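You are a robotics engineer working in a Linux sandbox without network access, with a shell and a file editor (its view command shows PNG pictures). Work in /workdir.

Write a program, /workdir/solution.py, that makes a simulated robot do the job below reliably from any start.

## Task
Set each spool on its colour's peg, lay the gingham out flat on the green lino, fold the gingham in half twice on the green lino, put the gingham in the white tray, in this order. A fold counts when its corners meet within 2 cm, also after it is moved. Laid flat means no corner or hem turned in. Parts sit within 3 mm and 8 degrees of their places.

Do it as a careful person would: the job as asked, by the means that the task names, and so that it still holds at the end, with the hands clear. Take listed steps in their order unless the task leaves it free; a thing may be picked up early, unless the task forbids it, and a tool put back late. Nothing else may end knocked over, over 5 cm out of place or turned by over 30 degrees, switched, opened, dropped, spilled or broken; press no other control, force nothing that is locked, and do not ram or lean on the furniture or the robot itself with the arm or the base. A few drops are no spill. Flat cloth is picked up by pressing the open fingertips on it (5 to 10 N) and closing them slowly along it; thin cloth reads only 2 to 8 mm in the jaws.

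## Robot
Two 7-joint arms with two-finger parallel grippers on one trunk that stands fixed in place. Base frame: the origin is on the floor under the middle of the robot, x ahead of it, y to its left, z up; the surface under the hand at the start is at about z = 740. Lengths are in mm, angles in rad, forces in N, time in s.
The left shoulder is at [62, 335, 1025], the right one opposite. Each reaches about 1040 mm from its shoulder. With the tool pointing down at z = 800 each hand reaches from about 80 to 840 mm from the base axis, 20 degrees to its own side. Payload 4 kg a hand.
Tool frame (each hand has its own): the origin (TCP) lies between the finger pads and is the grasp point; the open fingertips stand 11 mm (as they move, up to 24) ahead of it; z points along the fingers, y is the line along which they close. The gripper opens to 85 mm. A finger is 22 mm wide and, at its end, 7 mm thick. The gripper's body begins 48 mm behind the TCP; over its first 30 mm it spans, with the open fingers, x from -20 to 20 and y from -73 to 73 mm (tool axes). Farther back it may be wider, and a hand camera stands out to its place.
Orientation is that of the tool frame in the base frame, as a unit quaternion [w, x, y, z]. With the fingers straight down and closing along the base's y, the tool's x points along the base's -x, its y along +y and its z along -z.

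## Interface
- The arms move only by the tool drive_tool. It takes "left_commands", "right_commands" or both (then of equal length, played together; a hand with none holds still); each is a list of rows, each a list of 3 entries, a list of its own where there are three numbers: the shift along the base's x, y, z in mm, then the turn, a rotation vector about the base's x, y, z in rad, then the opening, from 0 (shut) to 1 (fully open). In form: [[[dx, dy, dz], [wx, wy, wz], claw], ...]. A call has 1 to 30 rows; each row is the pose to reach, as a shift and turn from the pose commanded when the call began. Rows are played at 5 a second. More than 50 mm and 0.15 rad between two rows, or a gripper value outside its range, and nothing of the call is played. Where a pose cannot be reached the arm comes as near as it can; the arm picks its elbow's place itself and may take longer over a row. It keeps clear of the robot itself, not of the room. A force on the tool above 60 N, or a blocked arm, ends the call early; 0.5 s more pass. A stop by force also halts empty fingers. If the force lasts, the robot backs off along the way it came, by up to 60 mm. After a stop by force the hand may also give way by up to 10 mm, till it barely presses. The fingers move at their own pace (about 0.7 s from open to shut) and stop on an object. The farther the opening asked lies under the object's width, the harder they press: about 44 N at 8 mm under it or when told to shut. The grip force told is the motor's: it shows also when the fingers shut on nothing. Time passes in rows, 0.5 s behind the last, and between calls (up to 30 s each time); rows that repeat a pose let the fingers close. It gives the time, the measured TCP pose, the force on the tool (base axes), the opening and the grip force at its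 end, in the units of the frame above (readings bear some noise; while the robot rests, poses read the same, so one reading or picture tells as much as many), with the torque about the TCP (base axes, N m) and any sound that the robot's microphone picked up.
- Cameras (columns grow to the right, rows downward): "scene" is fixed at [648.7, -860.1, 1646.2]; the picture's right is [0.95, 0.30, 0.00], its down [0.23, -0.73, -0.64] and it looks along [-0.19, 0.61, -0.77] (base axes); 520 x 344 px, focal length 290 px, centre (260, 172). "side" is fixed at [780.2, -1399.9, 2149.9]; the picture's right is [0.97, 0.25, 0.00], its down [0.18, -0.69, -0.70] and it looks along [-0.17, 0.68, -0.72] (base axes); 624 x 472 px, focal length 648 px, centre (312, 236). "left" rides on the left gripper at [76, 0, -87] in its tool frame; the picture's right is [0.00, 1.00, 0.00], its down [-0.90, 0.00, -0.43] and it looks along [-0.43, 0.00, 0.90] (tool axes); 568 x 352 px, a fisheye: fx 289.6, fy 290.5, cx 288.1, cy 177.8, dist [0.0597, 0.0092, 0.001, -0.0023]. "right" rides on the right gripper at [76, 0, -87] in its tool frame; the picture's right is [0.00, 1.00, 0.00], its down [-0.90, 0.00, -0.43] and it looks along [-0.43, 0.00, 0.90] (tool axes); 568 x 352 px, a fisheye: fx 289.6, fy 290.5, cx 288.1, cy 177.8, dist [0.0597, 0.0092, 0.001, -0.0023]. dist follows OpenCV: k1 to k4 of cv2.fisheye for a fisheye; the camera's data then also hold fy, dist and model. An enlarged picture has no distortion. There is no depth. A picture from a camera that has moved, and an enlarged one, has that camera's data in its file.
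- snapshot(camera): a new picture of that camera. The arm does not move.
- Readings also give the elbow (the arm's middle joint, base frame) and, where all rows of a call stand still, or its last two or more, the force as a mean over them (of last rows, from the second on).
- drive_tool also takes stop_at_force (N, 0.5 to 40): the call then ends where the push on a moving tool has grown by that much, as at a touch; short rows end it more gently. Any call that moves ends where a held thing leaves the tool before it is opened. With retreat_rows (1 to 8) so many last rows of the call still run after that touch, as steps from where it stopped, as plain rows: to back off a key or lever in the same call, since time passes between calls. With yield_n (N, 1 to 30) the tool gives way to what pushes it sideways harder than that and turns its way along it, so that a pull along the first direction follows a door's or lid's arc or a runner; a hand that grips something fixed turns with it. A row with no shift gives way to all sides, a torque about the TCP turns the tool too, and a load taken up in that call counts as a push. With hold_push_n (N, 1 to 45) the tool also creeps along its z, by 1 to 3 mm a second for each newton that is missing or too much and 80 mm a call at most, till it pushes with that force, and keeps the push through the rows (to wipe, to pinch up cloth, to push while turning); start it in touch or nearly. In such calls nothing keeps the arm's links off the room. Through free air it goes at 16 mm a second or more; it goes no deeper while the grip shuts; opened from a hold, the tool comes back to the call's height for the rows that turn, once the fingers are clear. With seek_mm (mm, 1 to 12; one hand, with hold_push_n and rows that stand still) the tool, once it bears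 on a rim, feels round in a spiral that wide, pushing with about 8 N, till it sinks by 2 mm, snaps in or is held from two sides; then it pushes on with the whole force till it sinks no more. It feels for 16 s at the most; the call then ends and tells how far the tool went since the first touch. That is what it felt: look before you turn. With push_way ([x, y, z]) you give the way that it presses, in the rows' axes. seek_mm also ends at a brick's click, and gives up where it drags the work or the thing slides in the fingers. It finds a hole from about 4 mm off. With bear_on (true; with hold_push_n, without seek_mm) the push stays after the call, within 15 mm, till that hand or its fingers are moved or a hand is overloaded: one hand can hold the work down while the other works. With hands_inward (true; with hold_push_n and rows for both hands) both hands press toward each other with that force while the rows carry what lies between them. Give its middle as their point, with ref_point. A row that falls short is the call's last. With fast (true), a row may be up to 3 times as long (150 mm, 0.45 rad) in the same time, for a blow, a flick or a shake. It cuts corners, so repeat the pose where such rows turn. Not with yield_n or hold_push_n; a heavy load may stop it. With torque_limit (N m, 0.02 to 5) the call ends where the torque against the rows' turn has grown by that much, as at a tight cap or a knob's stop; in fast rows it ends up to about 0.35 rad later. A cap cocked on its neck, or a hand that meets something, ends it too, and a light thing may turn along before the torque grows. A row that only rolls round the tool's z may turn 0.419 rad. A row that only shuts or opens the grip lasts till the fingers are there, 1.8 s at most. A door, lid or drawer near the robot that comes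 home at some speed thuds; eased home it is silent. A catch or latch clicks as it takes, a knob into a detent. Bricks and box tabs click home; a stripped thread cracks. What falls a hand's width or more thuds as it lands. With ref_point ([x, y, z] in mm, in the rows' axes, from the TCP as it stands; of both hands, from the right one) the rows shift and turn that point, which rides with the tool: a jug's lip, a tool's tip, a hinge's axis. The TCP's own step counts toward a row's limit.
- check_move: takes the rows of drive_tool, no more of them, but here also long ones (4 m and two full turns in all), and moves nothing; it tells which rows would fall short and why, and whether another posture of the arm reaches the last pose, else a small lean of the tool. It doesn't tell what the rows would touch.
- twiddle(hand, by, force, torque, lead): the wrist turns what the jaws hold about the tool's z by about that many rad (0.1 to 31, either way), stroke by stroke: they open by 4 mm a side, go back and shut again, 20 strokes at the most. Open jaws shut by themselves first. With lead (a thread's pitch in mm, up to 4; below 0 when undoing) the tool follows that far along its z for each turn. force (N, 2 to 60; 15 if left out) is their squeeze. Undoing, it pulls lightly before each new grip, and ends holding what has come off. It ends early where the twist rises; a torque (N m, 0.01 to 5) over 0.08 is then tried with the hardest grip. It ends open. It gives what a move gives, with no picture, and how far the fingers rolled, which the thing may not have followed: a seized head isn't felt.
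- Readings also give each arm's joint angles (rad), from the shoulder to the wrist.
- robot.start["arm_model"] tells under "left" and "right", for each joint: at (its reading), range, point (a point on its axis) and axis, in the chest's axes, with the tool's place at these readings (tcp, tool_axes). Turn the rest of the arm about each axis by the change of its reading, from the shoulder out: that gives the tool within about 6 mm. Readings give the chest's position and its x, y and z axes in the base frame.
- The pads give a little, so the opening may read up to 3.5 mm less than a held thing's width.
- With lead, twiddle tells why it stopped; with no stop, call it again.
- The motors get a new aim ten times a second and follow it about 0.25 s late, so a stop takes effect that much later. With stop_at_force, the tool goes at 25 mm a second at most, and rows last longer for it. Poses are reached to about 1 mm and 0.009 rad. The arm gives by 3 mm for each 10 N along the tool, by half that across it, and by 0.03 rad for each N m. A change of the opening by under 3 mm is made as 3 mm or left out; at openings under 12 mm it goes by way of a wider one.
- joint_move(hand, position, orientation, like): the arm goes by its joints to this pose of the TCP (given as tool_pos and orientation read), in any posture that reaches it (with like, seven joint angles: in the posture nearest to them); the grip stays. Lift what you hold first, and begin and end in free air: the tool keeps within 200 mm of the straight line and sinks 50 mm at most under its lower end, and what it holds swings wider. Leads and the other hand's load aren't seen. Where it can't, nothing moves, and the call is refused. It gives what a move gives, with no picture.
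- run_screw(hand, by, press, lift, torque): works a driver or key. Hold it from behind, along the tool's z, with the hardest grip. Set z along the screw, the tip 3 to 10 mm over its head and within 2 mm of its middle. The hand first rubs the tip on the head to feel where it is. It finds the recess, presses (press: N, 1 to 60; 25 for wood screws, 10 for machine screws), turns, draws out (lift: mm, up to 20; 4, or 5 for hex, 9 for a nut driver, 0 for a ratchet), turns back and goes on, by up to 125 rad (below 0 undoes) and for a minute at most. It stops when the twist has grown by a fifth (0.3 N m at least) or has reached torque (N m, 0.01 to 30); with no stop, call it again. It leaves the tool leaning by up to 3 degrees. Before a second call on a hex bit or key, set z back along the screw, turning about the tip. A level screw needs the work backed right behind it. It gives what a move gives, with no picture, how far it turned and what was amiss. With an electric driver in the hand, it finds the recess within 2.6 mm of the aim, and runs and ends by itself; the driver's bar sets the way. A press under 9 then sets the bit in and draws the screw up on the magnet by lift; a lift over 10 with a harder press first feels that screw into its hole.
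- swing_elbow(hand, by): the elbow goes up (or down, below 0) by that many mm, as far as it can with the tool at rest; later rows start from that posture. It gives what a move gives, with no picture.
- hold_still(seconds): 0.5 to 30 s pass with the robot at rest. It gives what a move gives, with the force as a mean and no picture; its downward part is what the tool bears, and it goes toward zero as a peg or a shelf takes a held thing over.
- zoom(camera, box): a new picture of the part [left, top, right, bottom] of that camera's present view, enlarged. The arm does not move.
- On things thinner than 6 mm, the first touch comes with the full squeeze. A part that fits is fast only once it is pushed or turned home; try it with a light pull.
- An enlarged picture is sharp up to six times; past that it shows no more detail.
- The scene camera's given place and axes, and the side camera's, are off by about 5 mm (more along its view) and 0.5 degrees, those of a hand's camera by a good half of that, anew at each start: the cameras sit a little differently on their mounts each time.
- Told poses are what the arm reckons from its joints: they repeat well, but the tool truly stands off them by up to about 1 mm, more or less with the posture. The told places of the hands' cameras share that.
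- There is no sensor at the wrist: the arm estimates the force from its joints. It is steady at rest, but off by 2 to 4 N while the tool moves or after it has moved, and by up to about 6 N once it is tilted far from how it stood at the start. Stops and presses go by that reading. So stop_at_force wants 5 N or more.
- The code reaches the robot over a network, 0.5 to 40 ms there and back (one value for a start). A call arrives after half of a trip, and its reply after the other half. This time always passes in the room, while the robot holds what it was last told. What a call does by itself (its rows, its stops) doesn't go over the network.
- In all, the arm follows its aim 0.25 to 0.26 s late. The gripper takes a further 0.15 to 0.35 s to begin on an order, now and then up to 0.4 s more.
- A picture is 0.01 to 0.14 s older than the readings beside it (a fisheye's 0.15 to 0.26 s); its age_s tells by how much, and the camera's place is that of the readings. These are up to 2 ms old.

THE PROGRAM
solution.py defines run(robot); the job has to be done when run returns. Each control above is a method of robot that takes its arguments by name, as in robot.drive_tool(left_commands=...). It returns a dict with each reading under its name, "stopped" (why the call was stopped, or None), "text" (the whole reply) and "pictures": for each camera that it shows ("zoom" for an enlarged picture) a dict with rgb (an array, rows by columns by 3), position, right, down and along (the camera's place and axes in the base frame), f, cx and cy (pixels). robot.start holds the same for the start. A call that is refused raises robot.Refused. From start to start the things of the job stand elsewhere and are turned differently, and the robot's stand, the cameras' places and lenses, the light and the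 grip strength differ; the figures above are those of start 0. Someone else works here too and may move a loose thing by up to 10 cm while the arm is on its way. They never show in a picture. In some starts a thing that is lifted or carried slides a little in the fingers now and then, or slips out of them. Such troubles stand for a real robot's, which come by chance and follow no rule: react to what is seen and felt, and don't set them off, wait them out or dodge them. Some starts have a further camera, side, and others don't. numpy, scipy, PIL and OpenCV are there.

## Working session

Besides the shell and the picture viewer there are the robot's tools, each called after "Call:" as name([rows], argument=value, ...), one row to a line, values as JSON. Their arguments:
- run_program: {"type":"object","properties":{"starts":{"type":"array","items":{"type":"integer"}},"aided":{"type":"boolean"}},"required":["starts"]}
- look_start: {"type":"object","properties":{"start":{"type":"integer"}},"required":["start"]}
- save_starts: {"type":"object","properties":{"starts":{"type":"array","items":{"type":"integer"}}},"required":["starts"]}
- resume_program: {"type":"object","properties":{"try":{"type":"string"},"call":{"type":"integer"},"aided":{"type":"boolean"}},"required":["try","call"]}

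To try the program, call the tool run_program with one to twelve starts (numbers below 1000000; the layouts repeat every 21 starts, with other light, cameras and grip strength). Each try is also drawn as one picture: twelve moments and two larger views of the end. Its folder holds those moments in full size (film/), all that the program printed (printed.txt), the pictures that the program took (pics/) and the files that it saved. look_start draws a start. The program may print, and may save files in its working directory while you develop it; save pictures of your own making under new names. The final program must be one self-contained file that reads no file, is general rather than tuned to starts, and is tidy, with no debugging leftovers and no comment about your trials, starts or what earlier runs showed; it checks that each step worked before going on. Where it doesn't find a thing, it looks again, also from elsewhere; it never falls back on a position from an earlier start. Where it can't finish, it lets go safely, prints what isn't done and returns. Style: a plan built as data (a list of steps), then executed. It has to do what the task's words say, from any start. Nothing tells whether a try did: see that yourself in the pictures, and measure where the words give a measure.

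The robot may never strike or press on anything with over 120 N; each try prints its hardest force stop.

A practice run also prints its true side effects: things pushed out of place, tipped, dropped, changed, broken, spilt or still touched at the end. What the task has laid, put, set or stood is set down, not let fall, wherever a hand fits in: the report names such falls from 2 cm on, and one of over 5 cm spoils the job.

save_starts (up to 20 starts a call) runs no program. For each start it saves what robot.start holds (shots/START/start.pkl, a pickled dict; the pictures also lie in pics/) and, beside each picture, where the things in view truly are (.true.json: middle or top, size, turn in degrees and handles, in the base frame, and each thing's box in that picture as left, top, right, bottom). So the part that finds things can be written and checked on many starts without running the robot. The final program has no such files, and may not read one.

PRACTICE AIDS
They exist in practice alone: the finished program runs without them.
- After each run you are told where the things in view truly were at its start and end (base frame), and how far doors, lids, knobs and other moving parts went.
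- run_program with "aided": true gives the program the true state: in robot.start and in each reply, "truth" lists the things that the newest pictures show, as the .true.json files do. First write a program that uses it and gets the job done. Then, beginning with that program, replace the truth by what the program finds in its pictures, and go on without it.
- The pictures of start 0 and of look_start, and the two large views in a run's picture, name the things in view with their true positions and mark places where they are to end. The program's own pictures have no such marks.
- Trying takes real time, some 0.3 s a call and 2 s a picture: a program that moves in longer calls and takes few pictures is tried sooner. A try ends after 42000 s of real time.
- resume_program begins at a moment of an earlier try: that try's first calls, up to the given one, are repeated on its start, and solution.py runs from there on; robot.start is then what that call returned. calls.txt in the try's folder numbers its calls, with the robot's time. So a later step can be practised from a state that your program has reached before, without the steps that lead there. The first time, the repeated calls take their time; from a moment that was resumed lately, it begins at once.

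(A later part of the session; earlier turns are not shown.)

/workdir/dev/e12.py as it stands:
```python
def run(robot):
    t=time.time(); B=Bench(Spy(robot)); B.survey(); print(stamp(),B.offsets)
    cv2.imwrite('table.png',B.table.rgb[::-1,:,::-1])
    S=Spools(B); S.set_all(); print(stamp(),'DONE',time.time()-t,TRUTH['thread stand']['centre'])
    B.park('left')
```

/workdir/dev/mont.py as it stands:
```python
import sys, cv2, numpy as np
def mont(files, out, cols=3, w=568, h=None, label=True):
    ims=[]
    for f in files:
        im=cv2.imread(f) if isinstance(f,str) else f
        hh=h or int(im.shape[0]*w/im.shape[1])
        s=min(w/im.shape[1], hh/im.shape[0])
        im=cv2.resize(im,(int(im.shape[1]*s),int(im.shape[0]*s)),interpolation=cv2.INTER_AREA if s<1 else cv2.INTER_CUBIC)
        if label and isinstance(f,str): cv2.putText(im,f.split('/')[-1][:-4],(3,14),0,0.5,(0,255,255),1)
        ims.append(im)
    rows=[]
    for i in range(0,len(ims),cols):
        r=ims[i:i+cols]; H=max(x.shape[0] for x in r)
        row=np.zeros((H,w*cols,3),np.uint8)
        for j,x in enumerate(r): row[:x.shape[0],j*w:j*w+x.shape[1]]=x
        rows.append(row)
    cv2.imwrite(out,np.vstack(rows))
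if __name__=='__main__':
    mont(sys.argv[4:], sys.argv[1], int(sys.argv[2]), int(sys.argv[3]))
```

```bash
cd /workdir; for d in runs/017*; do echo == $d; cut -c1-420 $d/log.txt | head -60; done
```

```text
== runs/017_start0
[21 t41] {'left': array([2.2, 0.1, 0.5]), 'right': array([1.9, 2. , 1. ])}
[30 t54] spool [334.4 231.6] None blue  T0 z769.0 err[0.4 0.6] peg yaw 2.09 lean 0.25 w 44 room 9.6
spools: the fingers met something; looking again
[39 t65] spool [362.7 242.7] None blue  T0 z769.0 err[0.7 0.7] peg yaw 4.71 lean 0.25 w 44 room 7.8
thread [48. 61. 93.] 222 0.48
in hand blue [array([-0.3, -0.5])] 28.4
peg blue [443.2 295.7] [442.5 294.6]
seated [-0.5  5.8 -0.2] clock: 100.2
left_tool_pos: [444.6, 301.5, 800.6]
left_orientation: [0.0, 0.992, -0.002, -0.123]
left_force: [-3.6, -1.5, 5.8]
left_mean force: [-0.94, -0.39, 6.09]
left_moment: [-0.03, 0.08, 0.4]
left_gripper_width: 28.4
left_finger_force: 43.8
left_joint angles: [-0.112, 0.714, -0.26, 1.782, 0.182
thread [54. 56. 67.] 234 0.19
[60 t110] spool [383.6 207.8] None yello T0 z769.0 err[0.6 0.8] peg yaw 2.62 lean 0.25 w 44 room 27.5
thread [143. 102.  36.] 37 0.75
in hand yellow [array([-0. , -0.6])] 29.1
peg yellow [501.8 299.3] [502.6 294.4]
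seated [0.  6.2 0.2] clock: 141.4
left_tool_pos: [503.8, 305.5, 801.0]
left_orientation: [0.002, 0.992, -0.001, -0.125]
left_force: [-6.4, -1.6, 9.5]
left_mean force: [-0.6, -0.65, 6.73]
left_moment: [0.09, -0.25, 0.18]
left_gripper_width: 28.4
left_finger_force: 44.0
left_joint angles: [-0.136, 0.817, -0.3, 1.553, 0.21
thread [122.  88.  40.] 35 0.67
[84 t155] spool [565.6 177.1] None red l T0 z769.0 err[0.6 0.1] peg yaw 2.36 lean 0.25 w 44 room 18.7
thread [94. 37. 29.] 7 0.69
in hand red [array([-2. , -0.1]), array([-20. ,  -1.6])] 28.1
peg red None [322.1 294.3]
[100 t179] spool [466.1 -36.1] None red l T0 z761.0 err[0.1 0.9] peg yaw 2.36 lean 0.25 w 44 room 170.9
thread [95. 38. 30.] 8 0.68
in hand red [] 28.4
peg red None [322.1 294.3]
[116 t201] spool [466.2 -36.4] None red l T0 z761.0 err[0.2 0.6] peg yaw 2.36 lean 0.25 w 44 room 171.2
thread [86. 34. 27.] 7 0.69
in hand red [] 28.1
peg red None [322.1 294.3]
[132 t224] spool [465.5 -36.6] None red l T0 z761.0 err[0.5 0.4] peg yaw 2.36 lean 0.25 w 44 room 171.6
thread [93. 37. 28.] 8 0.69
in hand red [] 28.4
peg red None [322.1 294.3]
[148 t246] spool [466.  -35.6] None red l T0 z761.0 err[0.  0.4] peg yaw 2.36 lean 0.25 w 44 room 170.4
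thread [85. 33. 26.] 7 0.7
in hand red [] 28.4
peg red None [322.1 294.3]
spools: a spool would not go on its peg; looking again
[171 t276] spool [574.8 239.5] None green T0 z769.0 err[0.8 0.5] peg yaw 1.05 lean 0.25 w 44 room -0.3
[174 t280] spool [503.7 208.3] None black T0 z769.0 err[0.7 0.3] peg yaw 2.62 lean 0.25 w 44 room 26.5
thread [43. 38. 31.] 34 0.27
in hand yellow [array([-1.8, -0.2])] 28.4
[181 t291]   NOT OK {'left': (array([467., -38., 789.]), 2.4, array([-0.2,  0.2]), array([470., -41., 804.]), 2.4, [0.6, 1.016, -0.314, 1.077, 0.267, 1.33, -0.157])} None []
spools: a pose is out of reach; looking again
[193 t305] spool [574.5 239.3] None green T0 z769.0 err[0.5 0.3] peg yaw 1.05 lean 0.25 w 44 room -0.5
[196 t308] spool [695.4 268.3] None green T0 z769.0 err[121.4  29.3] peg yaw 3.67 lean 0.25 w 44 room -12.6
== runs/017_start16
[21 t41] {'left': array([-3.4, -1.2,  1.7]), 'right': array([1.7, 0.1, 7.4])}
[30 t54] spool [303.5 277.7] None yello T0 z769.0 err[-0.5 -0.3] peg yaw 1.57 lean 0.25 w 44 room 24.7
thread [122.  93.  34.] 40 0.72
in hand yellow [array([ 0.3, -0.6])] 30.0
peg yellow [452.8 344.7] [453.2 343.9]
seated [-5.6  3.   0.2] clock: 90.0
left_tool_pos: [449.2, 347.7, 801.0]
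left_orientation: [-0.001, 0.992, 0.002, -0.123]
left_force: [-1.8, -3.9, 9.6]
left_mean force: [-1.88, -1.03, 9.35]
left_moment: [0.09, -0.47, -0.02]
left_gripper_width: 30.0
left_finger_force: 32.6
left_joint angles: [0.386, 0.775, 0.665, 1.794, -0.
thread [111.  86.  45.] 37 0.6
[51 t100] spool [387.5 200.2] None red l T19 z764.0 err[ 1.5 -6.8] move yaw 1.83 lean 0.25 w 48 room 7.0
[61 t116] spool [474.4 -33.2] None red l T0 z761.0 err[ 0.4 -0.2] peg yaw 2.36 lean 0.25 w 44 room 201.7
thread [77. 33. 27.] 7 0.65
in hand red [array([ 1.4, -0.5])] 28.0
peg red [267.9 350.7] [273.3 343.7]
[72 t137]   NOT OK {'left': (array([270., 351., 836.]), 3.14, array([-0.2,  0. ]), array([267., 351., 798.]), 3.14, [0.339, 0.517, 0.552, 2.384, -0.387, 0.597, 0.541])} stopped in row 3 (left hand): it sank and bears again, or is held from two sides; the commanded pose is now the measured one ['the left tool went since the first touch: [-3.1, 0.9, -29.9]', 'stopped in row 3 (left hand): it sank and bears again, or is
seated [-2.5  0.6 -2.7] clock: 137.2
left_tool_pos: [267.4, 351.3, 798.1]
left_orientation: [-0.001, 0.992, -0.001, -0.125]
left_force: [-1.5, -2.1, 1.9]
left_mean force: [-2.09, -1.49, 7.21]
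left_moment: [0.34, -0.28, 0.0]
left_gripper_width: 28.0
left_finger_force: 32.7
left_joint angles: [0.339, 0.517, 0.552, 2.384, -0.
thread [94. 50. 46.] 6 0.51
[82 t146] spool [264.4 201.1] 75 blue  T90 z754.0 err[0.4 0.1] move yaw 2.88 lean 0.25 w 54 room 5.3
[92 t163] spool [479.3 -38.7] 48 blue  T90 z754.0 err[-0.7  0.3] stand yaw 3.98 lean 0.52 w 42 room 116.5
[103 t186] spool [480.8 -39.2] None blue  T180 z761.0 err[-0.2 -0.2] peg yaw 2.36 lean 0.25 w 44 room 201.6
thread [40. 53. 78.] 219 0.49
in hand blue [array([ 0.8, -0.3])] 28.0
[110 t197]   NOT OK {'left': (array([395., 344., 862.]), 3.14, array([-0.2, -0. ]), array([408., 281., 862.]), 3.02, [0.552, 0.565, 0.609, 1.883, -0.328, 1.045, 0.346])} stopped in row 11 (left hand): the held thing left the tool; the commanded pose is now the measured one ['stopped in row 11 (left hand): the held thing left the tool; the commanded pose is now the measured one']
spools: stopped in row 11 (left hand): the held thing left the tool; the commanded pose is now the measured one; looking again
[117 t204] spool [299.6 189.8] 84 black T90 z754.0 err[ 1.6 -0.2] stand yaw 1.47 lean 0.52 w 42 room 29.4
[128 t227] spool [480.7 -40.2] None black T0 z761.0 err[-0.3 -0.2] peg yaw 2.36 lean 0.25 w 44 room 202.4
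thread [38. 37. 32.] 52 0.14
in hand black [array([-1.2, -0.1])] 28.0
peg black [507.3 345.6] [513.1 344. ]
seated [ 0.8  6.5 -0.8] clock: 259.8
left_tool_pos: [510.1, 352.1, 800.0]
left_orientation: [0.0, 0.992, 0.001, -0.125]
left_force: [-6.3, 0.5, 11.6]
left_mean force: [-2.28, -0.97, 9.36]
left_moment: [0.02, -0.45, 0.04]
left_gripper_width: 28.0
left_finger_force: 32.6
left_joint angles: [0.225, 0.833, 0.461, 1.553, -0.34,
thread [63. 61. 57.] 43 0.1
[152 t274] spool [500.1 269.3] None green T0 z769.0 err[ 0.1 -0.7] peg yaw 2.62 lean 0.25 w 44 room 15.0
thread [48. 73. 44.] 112 0.39
in hand green [array([-1.1, -0.1])] 28.4
peg green [328.3 353.7] [333.2 344.2]
seated [-0.5  6.2 -0.6] clock: 307.8
left_tool_pos: [329.8, 359.9, 800.2]
left_orientation: [0.001, 0.992, 0.001, -0.125]
== runs/017_start19
[21 t40] {'left': array([ 1.8,  0.7, -8.3]), 'right': array([-1.8,  2.6,  1. ])}
[30 t52] spool [246.3 334.8] None blue  T0 z769.0 err[0.3 0.8] peg yaw 4.19 lean 0.42 w 44 room 22.2
thread [26. 37. 59.] 220 0.57
in hand blue [] 30.0
peg blue [392.4 395.3] [392.2 397. ]
seated [-6.4  1.7 -0.5] clock: 85.7
left_tool_pos: [389.2, 397.0, 799.8]
left_orientation: [0.0, 0.978, -0.003, -0.208]
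left_force: [-0.2, -2.8, 7.9]
left_mean force: [0.28, 1.32, 7.26]
left_moment: [-0.09, -0.09, 0.08]
left_gripper_width: 30.0
left_finger_force: 23.7
left_joint angles: [0.155, 0.761, 0.464, 1.817, -0.241,
thread [44. 51. 66.] 221 0.33
[51 t95] spool [333.3 307.9] None yello T0 z769.0 err[0.3 0.9] peg yaw 2.62 lean 0.25 w 44 room 29.4
thread [117.  89.  33.] 40 0.72
in hand yellow [array([-0.6, -0.3])] 28.5
peg yellow [446.8 396.1] [451.7 396.5]
seated [-6.7  0.9 -0.5] clock: 126.1
left_tool_pos: [442.1, 397.0, 800.3]
left_orientation: [0.001, 0.992, -0.003, -0.123]
left_force: [-1.2, -3.1, 9.0]
left_mean force: [-0.08, 0.79, 7.32]
left_moment: [0.06, -0.02, 0.09]
left_gripper_width: 27.9
left_finger_force: 23.6
left_joint angles: [0.103, 0.714, 0.384, 1.796, -0.2
thread [111.  80.  38.] 35 0.66
[72 t136] spool [391.8 277.1] None red l T0 z769.0 err[-0.2  1.1] peg yaw 2.88 lean 0.25 w 44 room 41.5
thread [99. 43. 36.] 6 0.64
in hand red [] 27.9
peg red None [272.4 397.4]
[88 t156] spool [500.   23.6] None red l T0 z761.0 err[0.  0.6] peg yaw 2.62 lean 0.25 w 44 room 1000.0
thread [84. 35. 28.] 8 0.67
in hand red [array([ 1.7, -0.3])] 28.5
peg red None [272.4 397.4]
[104 t177] spool [501.9  21.7] None red l T0 z761.0 err[-0.1  0.7] peg yaw 2.62 lean 0.25 w 44 room 1000.0
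thread [93. 41. 33.] 8 0.65
in hand red [array([ 3.6, -0.4])] 27.9
peg red None [272.4 397.4]
[120 t200] spool [502.9  20.9] None red l T0 z761.0 err[-0.1  0.9] peg yaw 2.62 lean 0.25 w 44 room 1000.0
thread [87. 37. 30.] 8 0.66
in hand red [array([ 1.6, -0.7])] 28.5
peg red None [272.4 397.4]
[136 t220] spool [501.5  22.1] None red l T0 z761.0 err[0.5 0.1] peg yaw 2.62 lean 0.25 w 44 room 1000.0
thread [88. 38. 30.] 8 0.66
in hand red [array([ 1.8, -0.4])] 28.5
peg red None [272.4 397.4]
spools: a spool would not go on its peg; looking again
[159 t253] spool [471.7 300.9] None black T0 z769.0 err[-0.3 -0.1] peg yaw 2.88 lean 0.25 w 44 room 30.8
thread [46. 44. 39.] 44 0.15
in hand black [array([ 2.5, -0.4])] 27.9
peg black [501.  394.4] [511.6 396.3]
[170 t270]   NOT OK {'left': (array([503., 394., 836.]), 3.14, array([-0.2,  0. ]), array([500., 393., 801.]), 3.14, [0.141, 0.819, 0.449, 1.574, -0.305, 1.08, 0.398])} stopped in row 3 (left hand): it sank and bears again, or is held from two sides; the commanded pose is now the measured one ['the left tool went since the first touch: [-3.0, -1.1, -30.1]', 'stopped in row 3 (left hand): it sank and bears again, or i
seated [-2.6 -1.1  0.2] clock: 270.4
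left_tool_pos: [500.4, 393.3, 801.0]
left_orientation: [0.0, 0.992, 0.0, -0.127]
left_force: [-0.1, 1.6, 0.0]
left_mean force: [-1.02, 1.1, 5.84]
```

```bash
cd /workdir
d=runs/017_start0; sed -n 28,36p $d/calls.txt | cut -c1-150; ls $d/pics/*.png | head -30 | xargs -n1 basename | tr '\n' ' '; python3 dev/mont.py view/m.png 4 420 $d/table.png $(ls $d/pics/*zoom.png | sed -n '9p;12,15p;22,23p') $(ls runs/017_start19/pics/*zoom.png | sed -n '5p;10,12p')
```

```text
28 53.0 s drive_tool
29 54.1 s hold_still
30 54.1 s zoom
31 56.7 s drive_tool
32 58.1 s drive_tool
33 59.0 s drive_tool
34 61.2 s drive_tool
35 62.2 s hold_still
36 62.3 s zoom
000_left.png 000_right.png 000_scene.png 000_side.png 006_zoom.png 008_zoom.png 012_zoom.png 014_zoom.png 019_zoom.png 025_zoom.png 030_zoom.png 034_zoom.png 037_zoom.png 045_zoom.png 048_zoom.png 056_zoom.png 059_zoom.png 067_zoom.png 071_zoom.png 074_zoom.png 082_zoom.png 085_zoom.png 092_zoom.png 095_zoom.png 099_zoom.png 102_zoom.png 109_zoom.png 112_zoom.png 120_zoom.png 127_zoom.png 
```

View /workdir/view/m.png

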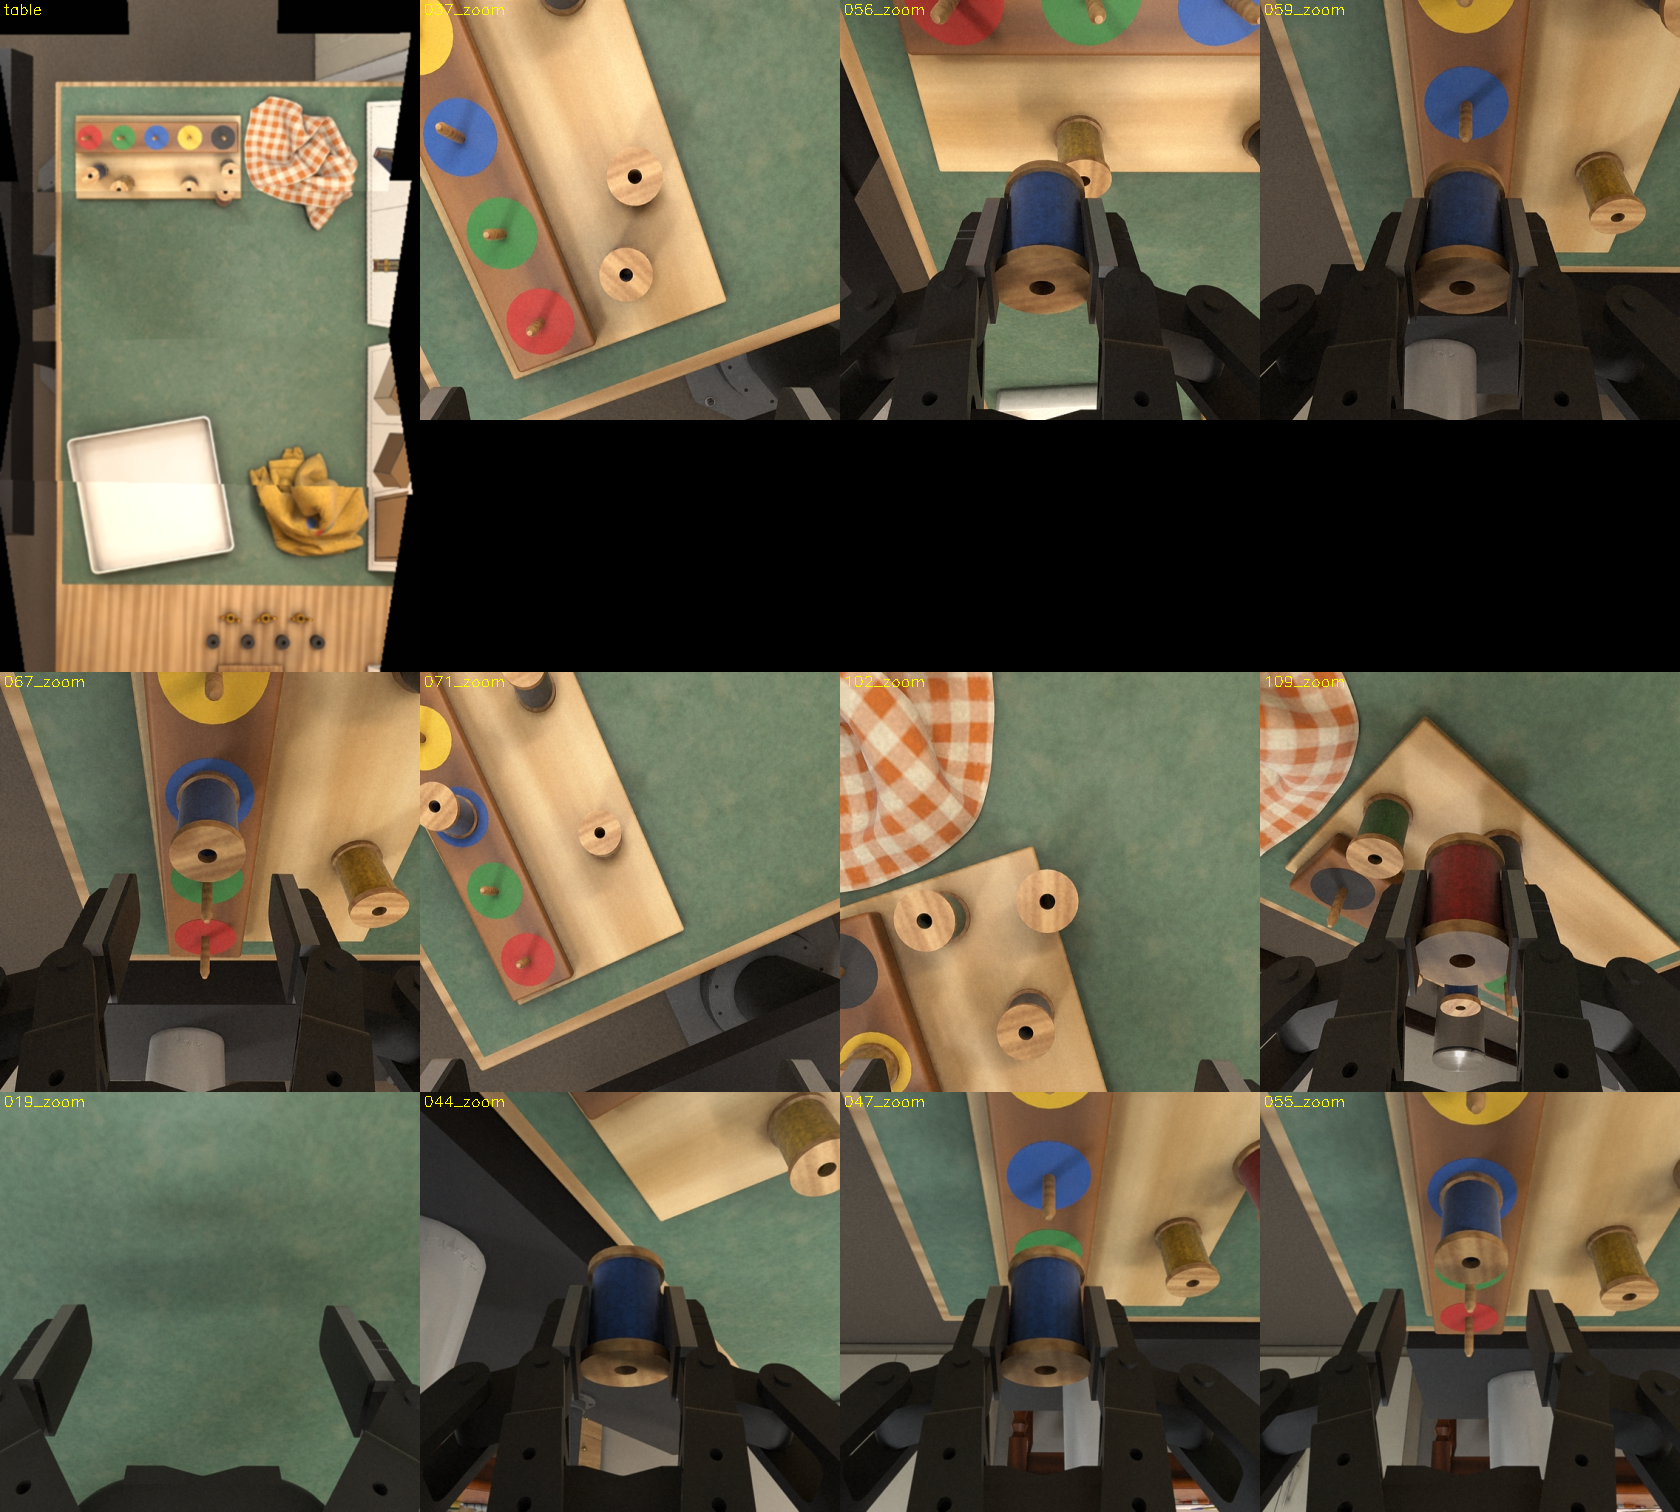

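```bash
cd /workdir; grep -v '^left_\|^thread' runs/017_start16/log.txt | sed -n '32,48p' | cut -c1-200; echo; grep -n 'NOT OK\|spools:' runs/017_start0/log.txt | cut -c1-330 | head -14; grep -n 'stop\|N' runs/017_start0/calls.txt | head
```

```text
spools: stopped in row 10 (left hand): the held thing left the tool; the commanded pose is now the measured one; looking again
[207 t371] spool [417.7 147.8] 129 blue  T90 z754.0 err[-0.3 -0.2] stand yaw 2.25 lean 0.52 w 42 room 58.5
[211 t380]   NOT OK {'left': (array([480., -39., 866.]), 2.41, array([-0.,  0.]), array([446.,  66., 860.]), 2.32, [0.745, 0.773, 0.176, 1.377, -0.033, 1.295, 0.241])} stopped in row 6 (left hand): th
spools: stopped in row 6 (left hand): the held thing left the tool; the commanded pose is now the measured one; looking again
[230 t401] spool [432.   11.6] 45 blue  T90 z754.0 err[-1.   0.6] stand yaw 3.93 lean 0.52 w 42 room 100.9
[241 t425] spool [480.2 -39.4] None blue  T0 z761.0 err[ 0.2 -0.4] peg yaw 2.36 lean 0.25 w 44 room 202.0
in hand blue [array([ 1.3, -0.5])] 28.4
peg blue None [393.2 343.8]
[257 t448] spool [480.6 -39. ] None blue  T0 z761.0 err[-0.4  0. ] peg yaw 2.36 lean 0.25 w 44 room 201.4
in hand blue [array([-0.1, -0.3])] 28.4
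peg blue None [393.2 343.8]
[273 t470] spool [480.6 -39.9] None blue  T0 z761.0 err[-0.4  0.1] peg yaw 2.36 lean 0.25 w 44 room 202.2
in hand blue [array([ 0.3, -0.2])] 28.0
[280 t483]   NOT OK {'left': (array([395., 344., 862.]), 3.14, array([-0.2, -0. ]), array([403., 306., 862.]), 3.06, [0.496, 0.56, 0.62, 1.901, -0.323, 1.047, 0.365])} stopped in row 11 (left hand): t
spools: stopped in row 11 (left hand): the held thing left the tool; the commanded pose is now the measured one; looking again
[290 t494] spool [412.3 168.8] 114 blue  T90 z754.0 err[ 0.3 -0.2] stand yaw 1.99 lean 0.52 w 42 room 42.6
[301 t515] spool [480.6 -39.8] None blue  T0 z761.0 err[-0.4  0.2] peg yaw 2.36 lean 0.25 w 44 room 202.1

3:spools: the fingers met something; looking again
52:spools: a spool would not go on its peg; looking again
57:[181 t291]   NOT OK {'left': (array([467., -38., 789.]), 2.4, array([-0.2,  0.2]), array([470., -41., 804.]), 2.4, [0.6, 1.016, -0.314, 1.077, 0.267, 1.33, -0.157])} None []
58:spools: a pose is out of reach; looking again
67:[218 t341]   NOT OK {'left': (array([467., -38., 789.]), 2.4, array([-0.2,  0.2]), array([470., -41., 805.]), 2.4, [0.646, 1.002, -0.202, 1.077, 0.168, 1.321, -0.098])} None []
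68:spools: a pose is out of reach; looking again
73:[252 t389]   NOT OK {'left': (array([466., -37., 782.]), 3.97, array([-0., -0.]), array([481., -54., 844.]), 3.96, [0.836, 0.752, 0.169, 1.436, -0.147, 0.883, -1.449])} stopped in row 24 (left hand): the force on the tool passed its limit at 86 N (the readings are from after the stop); the commanded pose is now the measured o
74:spools: stopped in row 24 (left hand): the force on the tool passed its limit at 86 N (the readings are from after the stop); the commanded pose is now the measured one; looking again
91:spools: a spool would not go on its peg; looking again
114:spools: a spool would not go on its peg; looking again
137:spools: a spool would not go on its peg; looking again
160:spools: a spool would not go on its peg; looking again
183:spools: a spool would not go on its peg; looking again
```

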